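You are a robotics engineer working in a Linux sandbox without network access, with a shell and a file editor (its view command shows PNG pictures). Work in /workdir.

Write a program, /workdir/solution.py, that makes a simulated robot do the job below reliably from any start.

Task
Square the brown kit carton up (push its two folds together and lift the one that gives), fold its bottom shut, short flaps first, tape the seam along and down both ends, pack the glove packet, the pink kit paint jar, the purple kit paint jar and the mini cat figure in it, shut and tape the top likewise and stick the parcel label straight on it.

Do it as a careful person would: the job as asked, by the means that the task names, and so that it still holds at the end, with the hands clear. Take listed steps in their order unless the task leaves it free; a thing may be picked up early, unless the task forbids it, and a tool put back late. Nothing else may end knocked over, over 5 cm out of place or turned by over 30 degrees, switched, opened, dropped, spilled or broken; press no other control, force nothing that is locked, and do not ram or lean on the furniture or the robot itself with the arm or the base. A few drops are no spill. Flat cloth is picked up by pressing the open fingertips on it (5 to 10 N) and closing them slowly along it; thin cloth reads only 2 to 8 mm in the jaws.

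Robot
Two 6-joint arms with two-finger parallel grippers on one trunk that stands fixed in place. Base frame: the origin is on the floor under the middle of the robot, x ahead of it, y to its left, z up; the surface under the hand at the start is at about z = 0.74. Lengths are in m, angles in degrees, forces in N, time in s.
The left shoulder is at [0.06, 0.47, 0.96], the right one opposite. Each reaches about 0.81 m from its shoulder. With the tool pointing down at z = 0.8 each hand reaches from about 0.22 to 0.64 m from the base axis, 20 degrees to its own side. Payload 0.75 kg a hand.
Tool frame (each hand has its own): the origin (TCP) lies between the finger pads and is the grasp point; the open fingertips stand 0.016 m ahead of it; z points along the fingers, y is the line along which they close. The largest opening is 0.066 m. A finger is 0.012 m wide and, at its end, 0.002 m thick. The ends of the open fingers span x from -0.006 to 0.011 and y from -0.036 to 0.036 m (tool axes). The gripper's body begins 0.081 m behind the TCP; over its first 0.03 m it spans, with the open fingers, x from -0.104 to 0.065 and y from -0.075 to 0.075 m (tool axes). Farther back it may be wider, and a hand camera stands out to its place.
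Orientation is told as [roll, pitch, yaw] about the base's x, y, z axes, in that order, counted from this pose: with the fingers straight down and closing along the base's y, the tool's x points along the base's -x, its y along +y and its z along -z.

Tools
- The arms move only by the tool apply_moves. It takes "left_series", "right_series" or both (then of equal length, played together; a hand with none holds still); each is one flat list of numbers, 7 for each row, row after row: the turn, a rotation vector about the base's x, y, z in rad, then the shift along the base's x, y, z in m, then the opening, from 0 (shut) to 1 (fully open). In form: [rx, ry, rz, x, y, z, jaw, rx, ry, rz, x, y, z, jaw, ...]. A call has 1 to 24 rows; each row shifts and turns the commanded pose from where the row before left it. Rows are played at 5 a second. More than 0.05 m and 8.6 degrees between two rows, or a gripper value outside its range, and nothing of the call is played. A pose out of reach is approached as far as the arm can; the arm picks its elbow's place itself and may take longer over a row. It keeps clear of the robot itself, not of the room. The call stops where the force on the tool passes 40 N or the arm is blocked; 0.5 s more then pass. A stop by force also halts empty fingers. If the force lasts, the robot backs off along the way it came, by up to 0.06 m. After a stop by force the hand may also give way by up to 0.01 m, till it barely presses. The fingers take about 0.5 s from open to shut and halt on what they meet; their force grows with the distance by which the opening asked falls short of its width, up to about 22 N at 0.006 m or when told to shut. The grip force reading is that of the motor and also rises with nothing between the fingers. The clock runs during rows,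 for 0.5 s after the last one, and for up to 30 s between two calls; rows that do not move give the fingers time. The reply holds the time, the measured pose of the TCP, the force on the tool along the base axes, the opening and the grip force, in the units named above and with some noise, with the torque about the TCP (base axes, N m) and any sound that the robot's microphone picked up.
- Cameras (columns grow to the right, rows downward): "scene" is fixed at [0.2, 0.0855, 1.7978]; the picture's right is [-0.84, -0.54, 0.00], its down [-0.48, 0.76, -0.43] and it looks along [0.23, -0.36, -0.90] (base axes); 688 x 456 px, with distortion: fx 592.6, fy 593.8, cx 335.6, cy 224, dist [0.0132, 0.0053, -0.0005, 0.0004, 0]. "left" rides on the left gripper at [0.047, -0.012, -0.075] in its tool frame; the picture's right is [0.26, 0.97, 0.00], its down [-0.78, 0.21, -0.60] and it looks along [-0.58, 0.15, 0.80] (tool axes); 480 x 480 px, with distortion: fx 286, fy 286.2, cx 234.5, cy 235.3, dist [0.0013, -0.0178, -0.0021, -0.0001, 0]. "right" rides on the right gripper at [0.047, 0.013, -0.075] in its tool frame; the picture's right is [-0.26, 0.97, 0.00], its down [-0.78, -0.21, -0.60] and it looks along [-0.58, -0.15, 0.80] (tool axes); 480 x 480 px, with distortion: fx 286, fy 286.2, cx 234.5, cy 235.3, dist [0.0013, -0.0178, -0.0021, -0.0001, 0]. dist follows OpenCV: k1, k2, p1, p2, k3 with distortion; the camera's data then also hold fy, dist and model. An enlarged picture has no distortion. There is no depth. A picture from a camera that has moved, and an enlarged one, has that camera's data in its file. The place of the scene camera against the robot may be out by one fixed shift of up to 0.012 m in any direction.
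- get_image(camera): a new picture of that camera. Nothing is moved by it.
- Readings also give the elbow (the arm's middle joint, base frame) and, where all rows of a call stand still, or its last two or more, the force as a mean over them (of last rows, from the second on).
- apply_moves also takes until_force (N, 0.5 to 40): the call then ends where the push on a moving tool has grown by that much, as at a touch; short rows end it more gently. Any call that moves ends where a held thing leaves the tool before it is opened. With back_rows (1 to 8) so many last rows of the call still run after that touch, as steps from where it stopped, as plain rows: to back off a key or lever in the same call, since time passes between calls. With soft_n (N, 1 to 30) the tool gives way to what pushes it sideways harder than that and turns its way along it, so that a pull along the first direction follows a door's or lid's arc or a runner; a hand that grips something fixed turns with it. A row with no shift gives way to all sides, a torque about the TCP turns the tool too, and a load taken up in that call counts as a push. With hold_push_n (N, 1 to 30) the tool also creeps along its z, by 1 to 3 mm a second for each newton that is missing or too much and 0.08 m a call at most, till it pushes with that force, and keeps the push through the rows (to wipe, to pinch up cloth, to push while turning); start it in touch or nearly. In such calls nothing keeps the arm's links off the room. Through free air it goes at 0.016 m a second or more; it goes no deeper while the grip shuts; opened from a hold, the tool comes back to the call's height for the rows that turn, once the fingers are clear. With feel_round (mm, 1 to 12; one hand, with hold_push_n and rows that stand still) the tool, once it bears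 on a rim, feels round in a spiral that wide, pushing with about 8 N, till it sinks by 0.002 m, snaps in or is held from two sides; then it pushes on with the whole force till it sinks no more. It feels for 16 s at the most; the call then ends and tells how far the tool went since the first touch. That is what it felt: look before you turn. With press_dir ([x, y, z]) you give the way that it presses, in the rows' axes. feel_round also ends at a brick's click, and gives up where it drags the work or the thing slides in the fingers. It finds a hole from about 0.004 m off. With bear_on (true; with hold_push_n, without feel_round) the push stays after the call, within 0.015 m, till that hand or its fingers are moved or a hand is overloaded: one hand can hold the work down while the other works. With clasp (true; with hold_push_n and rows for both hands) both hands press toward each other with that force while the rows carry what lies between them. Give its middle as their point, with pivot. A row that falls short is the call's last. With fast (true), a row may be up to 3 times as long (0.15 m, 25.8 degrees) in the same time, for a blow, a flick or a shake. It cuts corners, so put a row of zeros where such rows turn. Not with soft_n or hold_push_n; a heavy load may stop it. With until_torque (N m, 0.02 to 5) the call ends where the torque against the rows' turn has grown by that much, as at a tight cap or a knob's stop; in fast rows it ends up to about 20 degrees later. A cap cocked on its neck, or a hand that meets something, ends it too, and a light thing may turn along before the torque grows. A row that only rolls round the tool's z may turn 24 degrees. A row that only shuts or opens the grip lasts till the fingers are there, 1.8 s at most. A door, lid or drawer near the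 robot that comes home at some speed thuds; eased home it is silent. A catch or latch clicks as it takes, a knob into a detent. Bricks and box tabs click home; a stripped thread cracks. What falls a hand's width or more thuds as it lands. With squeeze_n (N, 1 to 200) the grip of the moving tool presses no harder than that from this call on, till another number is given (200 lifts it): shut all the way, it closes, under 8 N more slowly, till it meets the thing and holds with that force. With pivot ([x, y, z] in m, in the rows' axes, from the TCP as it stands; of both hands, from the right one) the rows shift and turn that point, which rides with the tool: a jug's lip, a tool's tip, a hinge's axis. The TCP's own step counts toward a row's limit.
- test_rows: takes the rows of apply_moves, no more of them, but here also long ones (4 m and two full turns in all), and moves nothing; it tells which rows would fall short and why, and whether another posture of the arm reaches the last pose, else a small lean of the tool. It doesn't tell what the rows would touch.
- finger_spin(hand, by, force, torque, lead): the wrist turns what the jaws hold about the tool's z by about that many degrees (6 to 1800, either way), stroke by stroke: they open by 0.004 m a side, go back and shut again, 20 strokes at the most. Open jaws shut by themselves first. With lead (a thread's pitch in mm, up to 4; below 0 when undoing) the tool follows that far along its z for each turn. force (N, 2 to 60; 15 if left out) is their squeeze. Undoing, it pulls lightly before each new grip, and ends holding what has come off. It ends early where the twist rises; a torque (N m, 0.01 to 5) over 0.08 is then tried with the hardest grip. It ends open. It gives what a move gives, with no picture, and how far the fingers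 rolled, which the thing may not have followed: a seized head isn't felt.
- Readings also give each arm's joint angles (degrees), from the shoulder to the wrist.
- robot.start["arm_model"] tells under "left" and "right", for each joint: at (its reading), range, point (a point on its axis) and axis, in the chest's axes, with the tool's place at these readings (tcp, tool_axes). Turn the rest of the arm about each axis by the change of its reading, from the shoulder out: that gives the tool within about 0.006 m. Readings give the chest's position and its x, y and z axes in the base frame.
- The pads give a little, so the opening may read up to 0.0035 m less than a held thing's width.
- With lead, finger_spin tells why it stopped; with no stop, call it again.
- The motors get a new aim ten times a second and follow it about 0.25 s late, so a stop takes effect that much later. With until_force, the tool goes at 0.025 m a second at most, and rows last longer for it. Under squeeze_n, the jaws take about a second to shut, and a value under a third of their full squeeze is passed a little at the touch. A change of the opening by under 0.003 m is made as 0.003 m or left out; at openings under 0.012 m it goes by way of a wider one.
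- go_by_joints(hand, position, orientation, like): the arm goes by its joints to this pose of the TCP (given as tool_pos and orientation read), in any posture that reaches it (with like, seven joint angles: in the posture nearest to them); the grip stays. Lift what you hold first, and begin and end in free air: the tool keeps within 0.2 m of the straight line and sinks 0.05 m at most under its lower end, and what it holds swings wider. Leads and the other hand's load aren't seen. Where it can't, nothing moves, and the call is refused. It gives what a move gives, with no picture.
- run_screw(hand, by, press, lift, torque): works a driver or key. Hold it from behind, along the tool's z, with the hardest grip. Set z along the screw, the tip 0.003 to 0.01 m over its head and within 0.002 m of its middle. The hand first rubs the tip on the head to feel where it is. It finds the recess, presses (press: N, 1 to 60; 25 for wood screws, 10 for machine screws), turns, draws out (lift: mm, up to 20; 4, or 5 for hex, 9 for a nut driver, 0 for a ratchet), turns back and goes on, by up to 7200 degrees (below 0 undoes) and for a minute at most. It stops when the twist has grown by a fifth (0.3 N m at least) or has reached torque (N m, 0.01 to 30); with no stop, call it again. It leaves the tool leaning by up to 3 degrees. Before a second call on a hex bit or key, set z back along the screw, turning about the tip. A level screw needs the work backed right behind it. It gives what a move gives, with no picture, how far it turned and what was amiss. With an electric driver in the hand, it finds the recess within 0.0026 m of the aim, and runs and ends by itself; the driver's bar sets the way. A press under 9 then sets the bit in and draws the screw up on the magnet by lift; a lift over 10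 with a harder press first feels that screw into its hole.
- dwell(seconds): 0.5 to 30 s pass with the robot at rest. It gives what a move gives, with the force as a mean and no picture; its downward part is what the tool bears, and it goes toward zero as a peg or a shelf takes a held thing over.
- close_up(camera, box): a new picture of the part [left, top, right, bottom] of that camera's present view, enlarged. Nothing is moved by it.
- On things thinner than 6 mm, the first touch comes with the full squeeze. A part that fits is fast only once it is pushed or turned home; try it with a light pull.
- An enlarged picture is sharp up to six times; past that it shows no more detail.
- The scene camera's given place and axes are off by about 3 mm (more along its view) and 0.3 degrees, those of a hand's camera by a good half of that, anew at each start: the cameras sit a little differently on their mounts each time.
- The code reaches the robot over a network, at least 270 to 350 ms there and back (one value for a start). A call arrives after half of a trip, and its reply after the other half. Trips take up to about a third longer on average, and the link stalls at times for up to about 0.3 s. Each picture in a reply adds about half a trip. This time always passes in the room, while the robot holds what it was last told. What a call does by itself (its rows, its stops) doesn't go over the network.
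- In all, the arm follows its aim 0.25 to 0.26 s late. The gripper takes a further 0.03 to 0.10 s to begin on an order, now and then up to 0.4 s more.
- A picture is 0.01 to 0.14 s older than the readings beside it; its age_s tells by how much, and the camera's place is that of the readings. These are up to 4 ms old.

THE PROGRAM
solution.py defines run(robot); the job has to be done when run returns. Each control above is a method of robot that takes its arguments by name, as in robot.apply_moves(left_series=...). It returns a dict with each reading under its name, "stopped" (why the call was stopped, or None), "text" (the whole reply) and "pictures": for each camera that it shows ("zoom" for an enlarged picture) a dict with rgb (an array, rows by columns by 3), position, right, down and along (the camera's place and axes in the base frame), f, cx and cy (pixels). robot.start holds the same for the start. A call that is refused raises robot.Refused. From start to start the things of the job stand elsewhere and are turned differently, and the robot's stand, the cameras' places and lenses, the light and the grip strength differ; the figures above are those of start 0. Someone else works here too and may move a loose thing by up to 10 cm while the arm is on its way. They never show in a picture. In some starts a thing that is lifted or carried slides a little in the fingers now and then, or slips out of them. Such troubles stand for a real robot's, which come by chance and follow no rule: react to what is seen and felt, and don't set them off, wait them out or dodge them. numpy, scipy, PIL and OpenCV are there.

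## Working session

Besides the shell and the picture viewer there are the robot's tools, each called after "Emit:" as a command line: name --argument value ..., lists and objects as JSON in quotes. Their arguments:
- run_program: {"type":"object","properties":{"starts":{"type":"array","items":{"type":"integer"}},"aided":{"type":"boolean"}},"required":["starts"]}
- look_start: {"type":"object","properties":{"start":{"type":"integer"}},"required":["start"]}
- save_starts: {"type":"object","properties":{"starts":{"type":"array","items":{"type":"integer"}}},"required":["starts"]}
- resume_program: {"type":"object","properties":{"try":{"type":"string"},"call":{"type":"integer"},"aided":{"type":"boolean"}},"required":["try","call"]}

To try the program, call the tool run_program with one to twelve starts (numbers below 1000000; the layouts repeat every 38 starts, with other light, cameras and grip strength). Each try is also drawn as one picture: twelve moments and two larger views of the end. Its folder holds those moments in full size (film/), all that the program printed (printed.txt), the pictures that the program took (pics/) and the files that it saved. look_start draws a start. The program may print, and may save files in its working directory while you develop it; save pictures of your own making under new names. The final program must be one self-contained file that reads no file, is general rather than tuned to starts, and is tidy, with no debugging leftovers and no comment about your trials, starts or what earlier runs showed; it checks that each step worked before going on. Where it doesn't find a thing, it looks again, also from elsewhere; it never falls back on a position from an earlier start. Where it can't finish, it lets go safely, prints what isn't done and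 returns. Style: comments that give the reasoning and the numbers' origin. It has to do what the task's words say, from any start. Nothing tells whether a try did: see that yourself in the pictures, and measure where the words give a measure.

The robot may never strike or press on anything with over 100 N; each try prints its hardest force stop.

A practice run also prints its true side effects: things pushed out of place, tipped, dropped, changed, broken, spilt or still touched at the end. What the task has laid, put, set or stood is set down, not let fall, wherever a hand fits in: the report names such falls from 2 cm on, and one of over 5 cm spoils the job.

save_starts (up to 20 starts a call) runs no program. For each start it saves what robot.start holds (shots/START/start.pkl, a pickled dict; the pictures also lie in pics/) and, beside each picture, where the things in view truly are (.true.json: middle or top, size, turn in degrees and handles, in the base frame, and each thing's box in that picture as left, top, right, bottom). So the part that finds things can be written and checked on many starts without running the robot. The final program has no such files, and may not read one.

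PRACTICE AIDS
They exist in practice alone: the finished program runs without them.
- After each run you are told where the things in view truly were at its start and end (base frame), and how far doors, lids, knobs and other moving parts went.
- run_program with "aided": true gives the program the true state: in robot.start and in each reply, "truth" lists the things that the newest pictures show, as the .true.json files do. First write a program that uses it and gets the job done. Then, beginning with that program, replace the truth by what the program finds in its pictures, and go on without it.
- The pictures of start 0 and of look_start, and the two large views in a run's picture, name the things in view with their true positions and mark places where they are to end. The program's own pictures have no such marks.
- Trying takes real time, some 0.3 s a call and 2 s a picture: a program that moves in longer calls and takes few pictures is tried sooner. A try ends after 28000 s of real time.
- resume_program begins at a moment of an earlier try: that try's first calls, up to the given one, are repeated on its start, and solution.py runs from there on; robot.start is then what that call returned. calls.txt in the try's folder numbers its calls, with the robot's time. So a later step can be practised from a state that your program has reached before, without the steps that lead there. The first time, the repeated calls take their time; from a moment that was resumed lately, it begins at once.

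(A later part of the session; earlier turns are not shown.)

```bash
cd /workdir && cat src/x_dev.py && cat exp/f3.py && cat /tmp/h1.py
```

```text
import pickle,warnings,base64,itertools,zlib,sys,traceback
TOPCLASS=[c for c in list(globals().values()) if isinstance(c,type) and issubclass(c,Body)][-1]
warnings.simplefilter('ignore')
V=vec; P=itertools.product
def r3(v,n=3): return np.round(np.asarray(v,float),n).tolist() if n else np.round(v).astype(int).tolist()
def mm(v): return r3(np.asarray(v)*1e3,0)
def log(*a):
    with open('log.txt','a') as f: print(*a,file=f)
def freeze(o):
    n=type(o).__name__
    if n=='View': return ('@',n,dict(K=o.K,given=o.given,T=o.T,free=np.ones(o.free.shape,np.uint8),side=None))
    if n in ('Arm','Tube','Box'): return ('@',n,freeze(o.__dict__))
    return {k:freeze(v) for k,v in o.items()} if isinstance(o,dict) else o
def thaw(o):
    if isinstance(o,tuple) and len(o)==3 and isinstance(o[0],str) and o[0]=='@':
        n=object.__new__(globals()[o[1]]); n.__dict__.update(thaw(o[2])); return n
    return {k:thaw(v) for k,v in o.items()} if isinstance(o,dict) else o
def true_tube(T):
    """T: name -> truth entry. The flat frame (6 dof) and the angle."""
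    g=lambda k:T.get('brown kit carton '+k); W=[g(w+' wall')['now'] if w!='back' else 180-g('back wall')['now'] for w in ('left','right','back') if g(w+' wall')]
    if not W: return None
    a=np.mean(W); u=V(cos(a),0,sin(a)); n=V(-sin(a),0,cos(a)); M={'front':V(0.11,0,BOARD),'back':V(0.11,0,BOARD)+0.15*u,'left':V(0,0,BOARD)+0.075*u,'right':V(0.22,0,BOARD)+0.075*u}
    O={'back':Z,'left':n,'right':-n}; A=[];B=[]
    for w,p in M.items():
        h=0.051 if w in ('front','back') else 0.047
        for end,s in (('top',1),('bottom',-1)):
            t=g(f'{w} {end} flap')
            if t: A.append(p+s*h*Y); B.append(t['pivot'])
        t=g(w+' wall')
        if t: A.append(p+O[w]*BOARD/2); B.append(t['centre'])
    if 'brown kit carton' in T: A.append(M['front']-Z*BOARD/2); B.append(T['brown kit carton']['centre'])
    if len(A)<4: return None
    A,B=np.array(A),np.array(B); R=Rotation.align_vectors(B-B.mean(0),A-A.mean(0))[0].as_matrix()
    return Tube(pose(B.mean(0)-R@A.mean(0),R),a)
def true_box(T,like,gauge):
    t=true_tube(T)
    if t is None: return None
    t.frame=gauge@t.frame
    if isinstance(like,Tube): return t
    b=t.as_box(); end='bottom'
    if b.frame[2,2]<0: b.frame=b.frame@pose((0,0,-HEIGHT),rot(Y,180)); b.skew=-b.skew; end='top'
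    if b.frame[:3,0]@like.frame[:3,0]<0: b.frame=b.frame@pose(R=rot(Z,180))
    b.flaps=dict(like.flaps); b.seen=[]
    for w in ('front','back','left','right'):
        f=T.get(f'brown kit carton {w} {end} flap')
        if f: k=min(SIDES,key=lambda k:norm(b.hinge(k,0)[:3,3]-at(gauge,f['pivot']))); b.flaps[k]=f['now']; b.seen.append(k)
    return b
def show(b):
    if b is None: return 'none'
    K=b.frame; s=f"{mm(K[:3,3])} h{heading(K[:3,0]):.1f}"+(f" tilt{np.degrees(np.arccos(min(K[2,2],1))):.0f}" if K[2,2]<0.9995 else '')
    return s+(f" a{b.angle:.1f}" if isinstance(b,Tube) else f" sk{b.skew:.1f} "+' '.join(f"{k[0]}{v:.0f}{'' if k in getattr(b,'seen',SIDES) else '?'}" for k,v in b.flaps.items()))
class Bot(TOPCLASS):
    cheat=False; verbose=False
    def __init__(s,robot,states=()):
        st=[x for x in states if abs(x['t']-robot.start['t'])<0.02] or ([min(states,key=lambda x:np.abs(x['arms']['left'][2]['q']-np.delete(robot.start['left_joint angles'],2)).sum())] if states and robot.start['t']>0 else [])
        if st:
            s.__dict__.update(thaw(st[0])); s.robot=robot; s.left,s.right=s.arms['left'],s.arms['right']; log('resumed',s.n); s.__dict__.setdefault('homes',{h:s.choose_home(h) for h in HANDS})
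        else:
            s.n=0; s.t=0; s.truth={}; s.now={}; s.gauge=np.eye(4); s.done=[]; s.tag=''; TOPCLASS.__init__(s,robot); s.note(robot.start)
    def ck(s,name):
        pickle.dump(freeze({k:v for k,v in s.__dict__.items() if k not in ('robot','left','right','last','verbose','cheat','overview')}),open(f'ck_{name}.pkl','wb')); open('cks.txt','a').write(f'{name} {s.n} {s.t:.0f}\n')
    def note(s,r):
        if r.get('truth') and r.get('pictures'):
            s.now={}
            for t in r['truth']: s.now[t['name']+('2' if t['name'] in s.now else '')]=t
            s.truth.update(s.now)
        elif r.get('truth'):
            s.now={}
            for t in r['truth']: s.now[t['name']+('2' if t['name'] in s.now else '')]=t
    def call(s,name,**k):
        r=TOPCLASS.call(s,name,**k); s.n+=1; s.t=r.get('t',s.t); s.note(r); s.last=r
        extra=[l for l in r['text'].split('\n') if l and not l.startswith(('left_','right_','chest','t:','taken')) and 'joints allow' not in l and 'of its own' not in l and 'so far' not in l and ('heard' not in l or 'thud' in l) and l!=r['stopped']]
        if extra or r['stopped']: log(s.n,'!!',re.sub(r'stopped in|: the force on the tool passed its limit|\(the readings.*stop\)|; the commanded pose.*|hand|, approached as far as the arm can','',f"{r['stopped'] or ''} {extra or ''}"),s.where())
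        for c,p in (r.get('pictures') or {}).items():
            p=dict(p,rgb=cv2.imencode('.png',np.asarray(p['rgb'],np.uint8))[1])
            pickle.dump(dict(pic=p,cam=k.get('camera'),state=freeze({k:v for k,v in s.__dict__.items() if k in ('arms','box','places','gauge','front','left_edge','overhead_fix','mounts','mount_fix','homes')}),truth=r.get('truth'),tag=s.where()),open(f'shot_{s.n:04d}.pkl','wb'))
        return r
    def where(s):
        return '>'.join(dict.fromkeys(f.name for f in traceback.extract_stack() if hasattr(TOPCLASS,f.name) and f.name not in ('call','play','move','swing','look','look_down','find_box','best')))
    def tb(s): return true_box(s.now,s.box,s.gauge)
    def say(s,tag='',hands=HANDS):
        log(s.n,tag,*[f"{h[0].upper()}{mm(s.arms[h].lag)}w{s.arms[h].width*1e3:.1f}" for h in hands],show(s.tb()))
    def rate(s,*a,**k): s.found=TOPCLASS.rate(s,*a,**k); return s.found
    def best(s,side,make,*a,**k):
        o=TOPCLASS.best(s,side,make,*a,**k); s.rate(side,[make(*o)],*a[1:4])
        if s.verbose==1 or s.found[0]<0.004: log(s.n,'best',s.where(),side,[r3(x,2) if np.ndim(x)<2 else '.' for x in o],mm(s.found[0]))
        return o
    def trace(s,*a,**k):
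        s.tr=True; r=TOPCLASS.trace(s,*a,**k); s.tr=False; return r
    def move(s,*a,**k):
        r=TOPCLASS.move(s,*a,**k)
        print(s.n,s.where(),*[f"{h[0].upper()}{mm(s.arms[h].lag)}w{s.arms[h].width*1e3:.1f}" for h in HANDS],show(s.tb()) if s.box else '',file=open('moves.txt','a'))
        return r
    def survey(s):
        TOPCLASS.survey(s); s.call('get_image',camera='scene'); t=true_tube(s.now)
        if t: s.gauge=s.box.frame@inv(standing(*t.frame[:2,3],TABLE,heading(t.frame[:3,0])))
        log('flat',show(s.box),'gauge',mm(at(s.gauge,(0.4,-0.1,TABLE))-V(0.4,-0.1,TABLE)),f'{heading(s.gauge[:3,0]):.1f} edges {s.front:.3f} {s.left_edge:.3f}',*[f'{n[:4]}{s.off(n)}' for n in s.places if n!=LEAFLET])
    def true_place(s,name,like=None):
        like=s.places[name] if like is None else like
        key={PACKET:'glove packet',CAT:'mini cat figure',FEEDER:'parcel label',EMPTY:'none',GUN:'red tape gun'}.get(name,'jar')
        L=[s.gauge@pose(t['centre'],rot(Z,t['yaw']))@pose((0.0365,0.009,0) if name==GUN else (0,0,0)) for k,t in s.now.items() if key in k and 'centre' in t]
        return min(L,key=lambda K:norm((K-like)[:3,3])) if L else None
    def off(s,name):
        K=s.true_place(name)
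        return '?' if K is None else mm((s.places[name]-K)[:2,3])+([] if 'jar' in name else [round(wrap(heading(s.places[name][:3,0])-heading(K[:3,0]),180))])
    def check_place(s,side,name):
        r=TOPCLASS.check_place(s,side,name); (r is None or s.verbose==1 or name in (GUN,FEEDER) and max(np.abs(s.off(name)) if s.off(name)!='?' else [0])>3) and log(s.n,'check',name[:4],None if r is None else 'ok',s.off(name)); return r
    def find_again(s,name):
        TOPCLASS.find_again(s,name); log(s.n,'AGAIN',name,mm(s.places[name][:3,3]),s.off(name))
    def carry(s,side,name,plan,*a):
        r=TOPCLASS.carry(s,side,name,plan,*a); (not r or s.verbose==1) and log(s.n,'carry',side,name[:4],r,mm(plan[2][:3,3]),'lean',round(np.degrees(np.arccos(min(1,-plan[0][2,2]))))); return r
    def report(s,t): log(s.n,'RETRY',t,traceback.format_exc().count('') and '>'.join(f.name for f in traceback.extract_tb(sys.exc_info()[2])[1:]))
    def find_box(s,**k):
        K=s.box.frame; est=dict(getattr(s.box,'flaps',{}))
        try: TOPCLASS.find_box(s,**k)
        finally:
            t=s.tb(); b=s.box; e=''
            if t:
                m=FLAT_MIDDLE if isinstance(b,Tube) else 0*X; d=(at(b.frame,m)-at(t.frame,m))[:2]; h=wrap(heading(b.frame[:3,0])-heading(t.frame[:3,0]))
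                if norm(d)>0.003 or abs(h)>1.2: e+=f' ERR{mm(d)},{h:.1f}'
                e+=''.join(f' {n[0]}~{b.flaps[n]:.0f}' for n in est if abs(b.flaps[n]-t.flaps[n])>5)+(f' a~{b.angle:.0f}' if not est and abs(b.angle-t.angle)>5 else '')
                d=(t.frame-K)[:2,3]; h=wrap(heading(t.frame[:3,0])-heading(K[:3,0]))
                if norm(d)>0.008 or abs(h)>3: e+=f' moved{mm(d)},{h:.0f}'
            log(s.n,s.where().replace('>insist','').split('>')[-1][:9],re.sub(r', (7[34].|91.|84.)\]',']',show(t)+e).replace(', ',','))
    def unbend(s,st,fl,*a):
        t=s.tb(); TOPCLASS.unbend(s,st,fl,*a)
        if s.verbose==1: log(s.n,'unbend',*[f'{n} est {abs(s.box.flaps[n])*1.445+17:.0f} true {t.flaps[n] if t else 0:.0f}' for n in fl.values()])
    def plan_room(s): r=TOPCLASS.plan_room(s); any(r) and log(s.n,'ROOM',r); return r
    def push_feeder(s,g,w): n=FEEDER if FEEDER in s.places else EMPTY; a=s.places[n]; TOPCLASS.push_feeder(s,g,w); a is not s.places[n] and log(s.n,'pushed',mm(at(inv(g),s.places[n][:3,3])),round(heading((inv(g)@s.places[n])[:3,0])))
    def pin_ledge(s,w,h): r=TOPCLASS.pin_ledge(s,w,h); log(s.n,'pin',*w,f'h{h*1e3:.1f} miss {r*1e3:.1f} e{s.err*1e3:.0f}',mm(s.left.lag)); return r
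    def feel_table(s,*a): s.err=TOPCLASS.feel_table(s,*a); return s.err
    def true_gun(s):
        t=s.now.get('red tape gun'); N=s.right.tcp@inv(GUN_HOLD)
        if not t: return None
        c,h=at(s.gauge,t['centre']),at(s.gauge,t['handles'][0])
        f=lambda p:np.r_[(N[:3,:3]@spin(p)@V(-.0936,-.0176,0)-(h-c))*1e3,np.degrees(np.arccos((N[:3,:3]@spin(p))[2,2]))-t['tilt'],p*0.01]
        p=least_squares(f,np.ones(3)*.1).x; R=N[:3,:3]@spin(p); s.inhand=p
        return pose(c+R@V(.0365,.009,0),R)
    def gunsay(s,tag='',face=None,file='log.txt'):
        log=lambda *a:print(*a,file=open(file,'a'))
        G=s.true_gun(); b=s.tb()
        if G is None or b is None: return log(s.n,tag,'?')
        N=s.right.tcp@inv(GUN_HOLD); p=at(inv(b.frame),at(G,ROLLER))
        if face: p=V((p-face[0])@face[1],p[1],(p-face[0])@face[2])
        log(s.n,tag,mm(p),'in hand',r3(s.inhand,0),mm(at(inv(N),at(G,ROLLER))-ROLLER),'box',mm(at(inv(s.box.frame),b.frame[:3,3])))
    def sight_gun(s):
        TOPCLASS.sight_gun(s); G=s.true_gun(); log(s.n,f'sight droop {-np.degrees(turn_between(GUN_HOLD,s.hold))[1]:.1f}','' if G is None else f'true {s.inhand[1]:.1f}')
    def roll(s,face,along,slope,off):
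        r=TOPCLASS.roll(s,face,along,slope,off); k='F' if face is END else 'S'
        if isinstance(s.verbose,str) and k in s.verbose: s.gunsay(f'{k} {along*1e3:.0f} {off*1e3:.0f} {r or ""}',face)
        s.gunsay(f'{k} {along*1e3:.0f} {off*1e3:.0f} {r or ""}',face,'rolls.txt')
        s.tag+=(' '+k if off>0.01 and s.tag[-1:]!=k else '')+''.join(f" {'' if x=='rip' else x}{along*1e3:.0f}" for x in r)
        if r and off<0.01 and 'red tape gun' in s.now and s.tb(): G=s.true_gun(); s.lat=getattr(s,'lat',[])+[(at(inv(s.tb().frame),at(G,ROLLER))[1]*1e3,s.inhand[2])]
        return r
    def seam_taped(s): r=TOPCLASS.seam_taped(s); t=s.tb(); t and r!=(t.flaps['left']>80) and log(s.n,'TAPE CHECK WRONG',r); return r
    def travel(s,side,T,boxes,width=None):
        q=s.arms[side].joints_for(T,0.005); c=1 if q is None else s.room(side,boxes,width).clearance(q)
        c<0.003 and log(s.n,'tight travel',s.where(),side,mm(c)); return TOPCLASS.travel(s,side,T,boxes,width)
    def tape(s):
        s.tag=''; s.lat=[]
        try: return TOPCLASS.tape(s)
        finally: log(s.n,'tape',re.sub(r'(?<=\d) (?=-?\d)',',',s.tag),*(['| lat,rot',r3(np.min(s.lat,0),0),r3(np.max(s.lat,0),0)] if s.lat else []))
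    def pack(s): TOPCLASS.pack(s); s.go_home(*HANDS); s.look_down(s.box.frame[:3,3],0.15); s.inbox()
    def stick_label(s):
        TOPCLASS.stick_label(s); t=s.now.get('parcel label'); K=s.tb().frame; log(s.n,'LABEL',t and (mm(at(inv(K)@s.gauge,t['centre'])),round(wrap(t['yaw']+heading(s.gauge[:3,0])-heading(K[:3,0])+90,180)-90*0),t['tilt']))
    def find_label(s,v,pat,near):
        r=TOPCLASS.find_label(s,v,pat,near); t=s.now.get('parcel label'); K=s.box.frame
        log(s.n,f'label seen {r[0]:.2f}',mm(at(inv(K),r[1][:3,3])),round(wrap(heading((inv(K)@r[1])[:3,0])+90,180),1),'true',t and (mm(at(inv(K)@s.gauge,t['centre'])),round(wrap(t['yaw']+heading(s.gauge[:3,0])-heading(K[:3,0])+90,180)),t['tilt']),s.label_hold,'box',s.tb() and mm(at(inv(K),s.tb().frame[:3,3]))); return r
    def seal_bottom(s): s.seal()
    def seal_top(s): s.seal()
    def inbox(s):
        log(s.n,'in box',[(k[:5],mm(at(inv(s.box.frame)@s.gauge,V(*t['centre']))),round(wrap(t['yaw']-heading(s.box.frame[:3,0]),180)),t['tilt']) for k,t in s.now.items() if ('jar' in k or 'cat' in k or 'glove' in k) and 'centre' in t])
    def steps(s,*names):
        for n in names:
            if n in s.done: continue
            try: getattr(s,n)()
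            except Exception as e: log('TROUBLE' if isinstance(e,Trouble) else 'ERROR',n,repr(e),'>'.join(f'{f.name}' for f in traceback.extract_tb(e.__traceback__)[1:]),'' if isinstance(e,Trouble) else traceback.extract_tb(e.__traceback__)[-1].line); s.call('get_image',camera='scene'); return False
            s.done.append(n); s.ck(n)
        return True
ALL='survey make_room square_up shut_bottom seal_bottom swivel flip fill shut_top seal_top take_label stick_label put_back'.split()
def run(robot):
    b=Bot(robot,STATES); b.steps(*ALL)
exec(open('/workdir/dev/lib.py').read())
C=pickle.load(open('/workdir/dev/cams.pkl','rb'))
work=np.array(list(product(np.arange(0.26,0.6,0.05),np.arange(-0.28,0.06,0.05),(TABLE,0.98))))
for n in (41,237,220,32,260,257):
    sight=np.linspace(work,C[n],50); side='right' if C[n][1]<0 else 'left'; sg=1 if side=='left' else -1
    def hidden(T):
        q=ik(side,T)
        if q is None: return 9
        gaps=np.minimum(cKDTree(at(T,hand_points(side,OPENING))).query(sight)[0],cKDTree(link_points(side,q)).query(sight)[0]-LINK_RADIUS)
        return np.clip(0.025-gaps.min(0),0,0.04).mean()
    out=[]
    for off,turns in (((0,0,0),(0,25,50,75,100)),((0.31,0,-0.10),(70,85,90,100)),((0.33,0,-0.14),(70,85,100,115))):
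        out.append(' '.join(f'{hidden(turned(shifted(HOME[side],vec(*off)),Z,sg*t,SHOULDER[side]))*1e3:4.1f}' for t in turns))
    print(f'{n:3d}',side[0],' | '.join(out))
T=turned(shifted(HOME['right'],vec(0.33,0,-0.14)),Z,-85,SHOULDER['right']); print(T[:3,3],ik('right',T),slack('right',ik('right',T)))
```

```bash
cd /workdir && grep -n "find_box" src/[a-k]*.py && cat src/b_motion.py
```

```text
src/f_sight.py:112:    def find_box(self, **swings):
src/g_fold.py:26:            self.find_box(**swings)
src/k_job.py:125:        self.find_box()
src/k_job.py:246:        self.find_box()
# ---------------------------------------------------------------- moving
# A soft joint rests short of its command by its friction and sags under the arm's weight.
# Both are added to the command beforehand. The figures, in degrees, are fits of commanded
# against read joint angles; the sag's are per metre of lever of the elbow, wrist and TCP.

FRICTION = vec(0.2, 1.03, 0.48, 0.32, 0.26, 0.27)
SAG = np.array([[0, 0, 0], [1.66, 0.88, 1.53], [0, 1.55, -0.48], [0, 0, 3.25], [0, 0, 0.9], [0, 0, 0]])
OPENING = 0.066
HOME = {'left': tool((0.28, 0.27, 1.03), -Z, rot(Z, -30) @ Y), 'right': tool((0.28, -0.42, 1.03), -Z, Y)}


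class Arm:
    def __init__(self, side, reading):
        self.side = side
        self.zero = np.zeros(6)  # true minus read joint angles
        self.base = np.eye(4)  # takes the shoulder from its nominal place to its true one
        self.bias = np.zeros(6)  # tracking error that friction and sag don't explain
        self.way = np.zeros(6)  # the way each joint last moved, -1 to 1
        self.jaw = 1.0
        self.load = np.zeros((0, 3))  # points on what the hand holds, in the tool's frame
        self.lost = False  # whether the robot's own aim is known only roughly
        self.read(reading)
        self.restart()

    def read(self, reading):
        get = lambda name: np.array(reading[self.side + '_' + name], float)
        R = Rotation.from_euler('xyz', get('orientation'), degrees=True).as_matrix() @ DOWN
        self.read_pose = pose(get('tool_pos'), R)
        self.q = np.delete(get('joint angles'), 2)
        self.force = get('wrist_force')
        self.width = float(get('grip_width'))

    def restart(self):
        """Takes the robot's own aim to lie where the tool is."""
        self.sent, self.aim = self.read_pose, self.q

    def true_pose(self, q):
        return self.base @ fk(self.side, q + self.zero)

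    @property
    def tcp(self):
        return self.true_pose(self.q)

    @property
    def goal(self):
        return self.true_pose(self.aim)

    @property
    def lag(self):
        """How far the tool is held off its goal."""
        return self.tcp[:3, 3] - self.goal[:3, 3]

    @property
    def stiffness(self):
        """In N/m, for a push from below; the shoulder gives most, at about 150 N m/rad."""
        return 150 / norm((self.goal[:3, 3] - SHOULDER[self.side])[:2]) ** 2

    def joints_for(self, T, give=1e-6):
        q = ik(self.side, inv(self.base) @ T, give)
        return None if q is None else q - self.zero

    def sag(self, q):
        T, elbow, wrist, axes = links(self.side, q)
        pivots = np.array([SHOULDER[self.side]] * 2 + [elbow] + [wrist] * 3)
        levers = [-np.cross(axes, p - pivots)[:, 2] for p in (elbow, wrist, T[:3, 3])]
        return (SAG * np.transpose(levers)).sum(1)

    def command(self, q):
        """The pose to ask for so that the joints go on from their last aim to q."""
        self.way = np.clip(self.way + (q - self.aim) / 0.15, -1, 1)
        self.aim = q
        return fk(self.side, q + FRICTION * self.way - self.sag(q) - self.bias)


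class Body:
    regaining = False

    def __init__(self, robot):
        self.robot = robot
        self.heard = []
        self.arms = {side: Arm(side, robot.start) for side in HANDS}
        self.left, self.right = self.arms['left'], self.arms['right']

    def call(self, name, **arguments):
        reply = getattr(self.robot, name)(**arguments)
        self.heard += re.findall('rip|snap|thud', ' '.join(re.findall('heard:.*', reply['text'])))
        if 'left_tool_pos' in reply:
            for arm in self.arms.values():
                arm.read(reply)
        return reply

    def play(self, tracks, jaws=None, rest=0, **options):
        """Plays lists of joint angles, one row each, and tells whether they ran to their end."""
        for side, jaw in (jaws or {}).items():
            self.arms[side].jaw = float(np.clip(jaw / OPENING, 0, 1))
        arms = [self.arms[side] for side in HANDS if side in tracks or side in (jaws or {})]
        count = max([len(track) for track in tracks.values()] + [1])
        rows = []
        for i in range(count):
            poses = [arm.command(tracks[arm.side][i]) if arm.side in tracks else arm.sent for arm in arms]
            steps = [np.r_[turn_between(arm.sent, T), T[:3, 3] - arm.sent[:3, 3]] for arm, T in zip(arms, poses)]
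            parts = int(max(max(norm(s[:3]) / 0.148, norm(s[3:]) / 0.049) for s in steps)) + 1
            rows += [[s / parts for s in steps]] * parts
            for arm, T in zip(arms, poses):
                arm.sent = T
        rows += [[np.zeros(6)] * len(arms)] * rest
        for first in range(0, len(rows), 24):
            series = {arm.side + '_series': [float(a) for row in rows[first:first + 24] for a in (*row[k], arm.jaw)]
                      for k, arm in enumerate(arms)}
            reply = self.call('apply_moves', **series, **options)
            if reply['stopped'] or 'out of reach' in reply['text']:
                self.regain(arms, reply['stopped'] or '')
                return False
        return True

    def regain(self, moved, why):
        """A call that ends early puts the aims of both arms where the tools are, and a free tool
        then sags below that. The arm that was at rest gets its old aim back."""
        aims = {arm.side: [arm.aim] for arm in self.arms.values() if arm not in moved}
        for arm in self.arms.values():
            arm.restart()
            arm.lost = True
            if arm.side + ' hand' not in why or 'held thing' in why:
                arm.sent = arm.command(arm.q)
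        if aims and not self.regaining:
            self.regaining = True
            self.play(aims)
            self.regaining = False

    def move(self, paths, speed=0.15, turn=35, **options):
        """Moves the tools in step along straight lines through the poses of their paths."""
        paths = {side: [path] if isinstance(path, np.ndarray) else path for side, path in paths.items()}
        last = {side: self.arms[side].goal for side in paths}
        tracks = {side: [self.arms[side].aim] for side in paths}
        for poses in zip(*paths.values()):
            ends = dict(zip(paths, poses))
            seconds = max(max(norm(T[:3, 3] - last[side][:3, 3]) / speed,
                              np.degrees(norm(turn_between(last[side], T))) / turn) for side, T in ends.items())
            count = max(1, int(np.ceil(5 * seconds - 0.01)))
            for side, T in ends.items():
                for i in range(count):
                    q = self.arms[side].joints_for(between(last[side], T, (i + 1) / count), 0.01)
                    if q is None or np.abs(q - tracks[side][-1]).max() > 60:
                        raise Trouble(f'the {side} hand cannot reach {np.round(T[:3, 3], 2)}')
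                    tracks[side].append(q)
            last = ends
        return self.play({side: track[1:] for side, track in tracks.items()}, **options)

    def can_follow(self, side, poses):
        """Whether the hand gets through these nearby poses without its wrist having to swing round."""
        track = [self.arms[side].aim] + [self.arms[side].joints_for(T, 0.003) for T in poses]
        return all(q is not None for q in track) and np.abs(np.diff(track, axis=0)).max() < 55

    def swing(self, side, stations, **options):
        """Moves by straight lines in joint space."""
        track = [self.arms[side].aim]
        self.arms[side].bias = np.zeros(6)  # it holds for one posture only
        for q in stations:
            way = [fk(side, p) for p in np.linspace(track[-1], q, 9)]
            length = max(norm(B[:3, 3] - A[:3, 3]) / 0.042 for A, B in zip(way, way[1:]))
            turn = max(norm(turn_between(A, B)) / 0.135 for A, B in zip(way, way[1:]))
            count = int(max(8 * length, 8 * turn, np.abs(q - track[-1]).max() / 10)) + 1
            track += list(np.linspace(track[-1], q, count + 1)[1:])
        return self.play({side: track[1:]}, **options)

    def room(self, side, boxes, width=None, beside=None):
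        arm = self.arms[side]
        return Room(arm, self.arms[OTHER[side]], boxes, arm.width if width is None else width, beside)

    def travel(self, side, T, boxes, width=None):
        """Takes a hand through free air to T, round these boxes, and sets its opening on the way."""
        arm = self.arms[side]
        goal = arm.joints_for(T, 0.005)
        if goal is None:
            raise Trouble(f'the {side} hand cannot reach {np.round(T[:3, 3], 2)}')
        if width is not None and width < arm.width - 0.01:
            self.grip(side, width)
            if not width and arm.width > 0.0015 and self.grip(side, 0, rest=4) and arm.width > 0.0015:
                raise Trouble(f'the {side} hand has shut on something')
        stations = self.room(side, boxes, width).route(arm.aim, goal)
        return self.swing(side, stations, jaws=None if width is None else {side: width})

    def rate(self, side, paths, boxes, width=0.0, beside=None, enough=0.03):
        """The room and reach left by the best of these paths, each a list of poses, and its index.
        The arm must also be able to aim 35 mm below the last pose, as it does to press."""
        arm, room = self.arms[side], self.room(side, boxes, width, beside)
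        ranked = []
        for index, path in enumerate(paths):
            track = [arm.joints_for(T) for T in path + [shifted(path[-1], -0.035 * Z)]]
            if all(q is not None for q in track) and np.abs(np.diff(track, axis=0)).max() < 90:
                del track[-1]
                reach = min(slack(side, q + arm.zero) for q in track)
                # Among paths with equal room, those that are easily reached come first.
                bonus = 0.1 * min(reach, 0.06) - 2e-5 * np.abs(track[0] - arm.aim).sum()
                ranked.append((min(reach, enough), bonus, index, track))
        best, choice = -1, (-1, None)
        for score, bonus, index, track in sorted(ranked, key=lambda r: -r[0] - r[1]):
            for q in track[::-1]:
                if score + bonus > best:
                    score = min(score, room.clearance(q))
            if score + bonus > best:
                best, choice = score + bonus, (score, index)
        return choice

    def best(self, side, make, options, boxes, width=0.0, beside=None, steps=()):
        """The option for which make gives the path with the most room. Where that is under 15 mm,
        the option's numbers are then varied by these steps for as long as it helps."""
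        room, way = -1, None
        for _ in range(8):
            options = list(options)
            more, index = self.rate(side, [make(*option) for option in options], boxes, width, beside)
            if more < room + 0.0003:
                break
            room, way = more, options[index]
            options = [np.add(way, change) for change in product(*[{-step, 0, step} for step in steps]) if steps and room < 0.015]
        if room < 0:
            raise Trouble(f'the {side} hand has no room')
        return way

    def prefer(self, side, make, groups, *setting):
        """The best option from the first of these groups that leaves 8 mm, or else the most room."""
        groups = [list(group) for group in groups]
        group = max(groups, key=lambda group: self.rate(side, [make(*option) for option in group], *setting, enough=0.008)[0])
        return self.best(side, make, group, *setting)

    def jump(self, side, q):
        """Goes by the robot's own planner, if that agrees; it also makes the aim known exactly."""
        arm = self.arms[side]
        before = arm.aim
        T = arm.command(q)
        angles = Rotation.from_matrix(T[:3, :3] @ DOWN).as_euler('xyz', degrees=True)
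        try:
            self.call('go_by_joints', hand=side, position=T[:3, 3].tolist(), orientation=angles.tolist(),
                      like=np.insert(q, 2, 0).tolist())
        except self.robot.Refused:
            arm.aim = before
            return False
        arm.sent, arm.lost = T, False
        return True

    def settle(self, *sides, within=0.002, tries=3):
        """Takes out what is left of the tracking error. The tools have to be free of contact."""
        for _ in range(tries):
            arms = [self.arms[side] for side in sides]
            arms = [arm for arm in arms if norm(arm.lag) > within or norm(turn_between(arm.tcp, arm.goal)) > 0.02]
            if not arms:
                return
            for arm in arms:
                error = arm.q - arm.aim
                off = np.abs(error) > 0.12
                arm.bias = np.clip(arm.bias + off * error * np.where(error * arm.way < 0, 1, 0.7), -4, 4)
                arm.way = np.where(off, -np.sign(error), arm.way)
            self.play({arm.side: [arm.aim] for arm in arms})

    def trace(self, paths, most=None, speed=0.05, give_up=np.inf):
        """Follows paths under a light load: each step adds what the tool fell short by in the
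        one before, up to about 10 N, so that the force stays small where something is in the way."""
        extra = {side: np.zeros(3) for side in paths}
        for poses in zip(*paths.values()):
            free = self.move({side: shifted(T, extra[side]) for side, T in zip(paths, poses)}, speed=speed)
            if not free or max(norm(self.arms[side].lag) for side in paths) > give_up:
                return False
            for side, T in zip(paths, poses):
                extra[side] = extra[side] + 0.8 * (T[:3, 3] - self.arms[side].tcp[:3, 3])
                extra[side] *= min(1, (most or np.clip(10 / self.arms[side].stiffness, 0.012, 0.025)) / max(norm(extra[side]), 1e-9))
        return True

    def grip(self, side, width, **options):
        return self.play({}, jaws={side: width}, **options)

    def shift(self, side, by, **options):
        return self.move({side: shifted(self.arms[side].goal, by)}, **options)

    def back_off(self, *sides, by=0.04, astride=False):
        """Goes up and back, which needs less reach than straight up, or else as the joints allow.
        Fingers that are astride something stay in its plane."""
        def end(arm):
            T = arm.goal
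            up, back = Z - astride * T[2, 1] * T[:3, 1], -T[:3, 2]
            ends = [shifted(T, length * unit(way)) for length in (by, 0.7 * by, 0.4 * by) for way in (up + back, back, up)]
            return next((end for end in ends if arm.joints_for(end, 0.005) is not None), T)

        self.move({side: end(self.arms[side]) for side in sides}, speed=0.1)

    def lower(self, sides, force=3.5, most=0.045):
        """Goes down in small steps until each hand bears with about that force. Gives the least
        height that was reached; after a stop the robot may have backed off from there."""
        arms = [self.arms[side] for side in sides]
        wanted = {arm: arm.lag[2] + max(force / arm.stiffness, 0.002) for arm in arms}
        floor, least = {arm: arm.goal[2, 3] - most for arm in arms}, arms[0].tcp[2, 3]
        while arms:
            steps = {arm: np.clip(wanted[arm] - arm.lag[2] + 0.0005, 0.002, 0.012) for arm in arms}
            free = self.move({arm.side: shifted(arm.goal, -steps[arm] * Z) for arm in arms}, speed=0.04)
            least = min(least, arms[0].tcp[2, 3])
            arms = [arm for arm in arms if free and arm.lag[2] < wanted[arm] and arm.goal[2, 3] > floor[arm]]
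        return least
```

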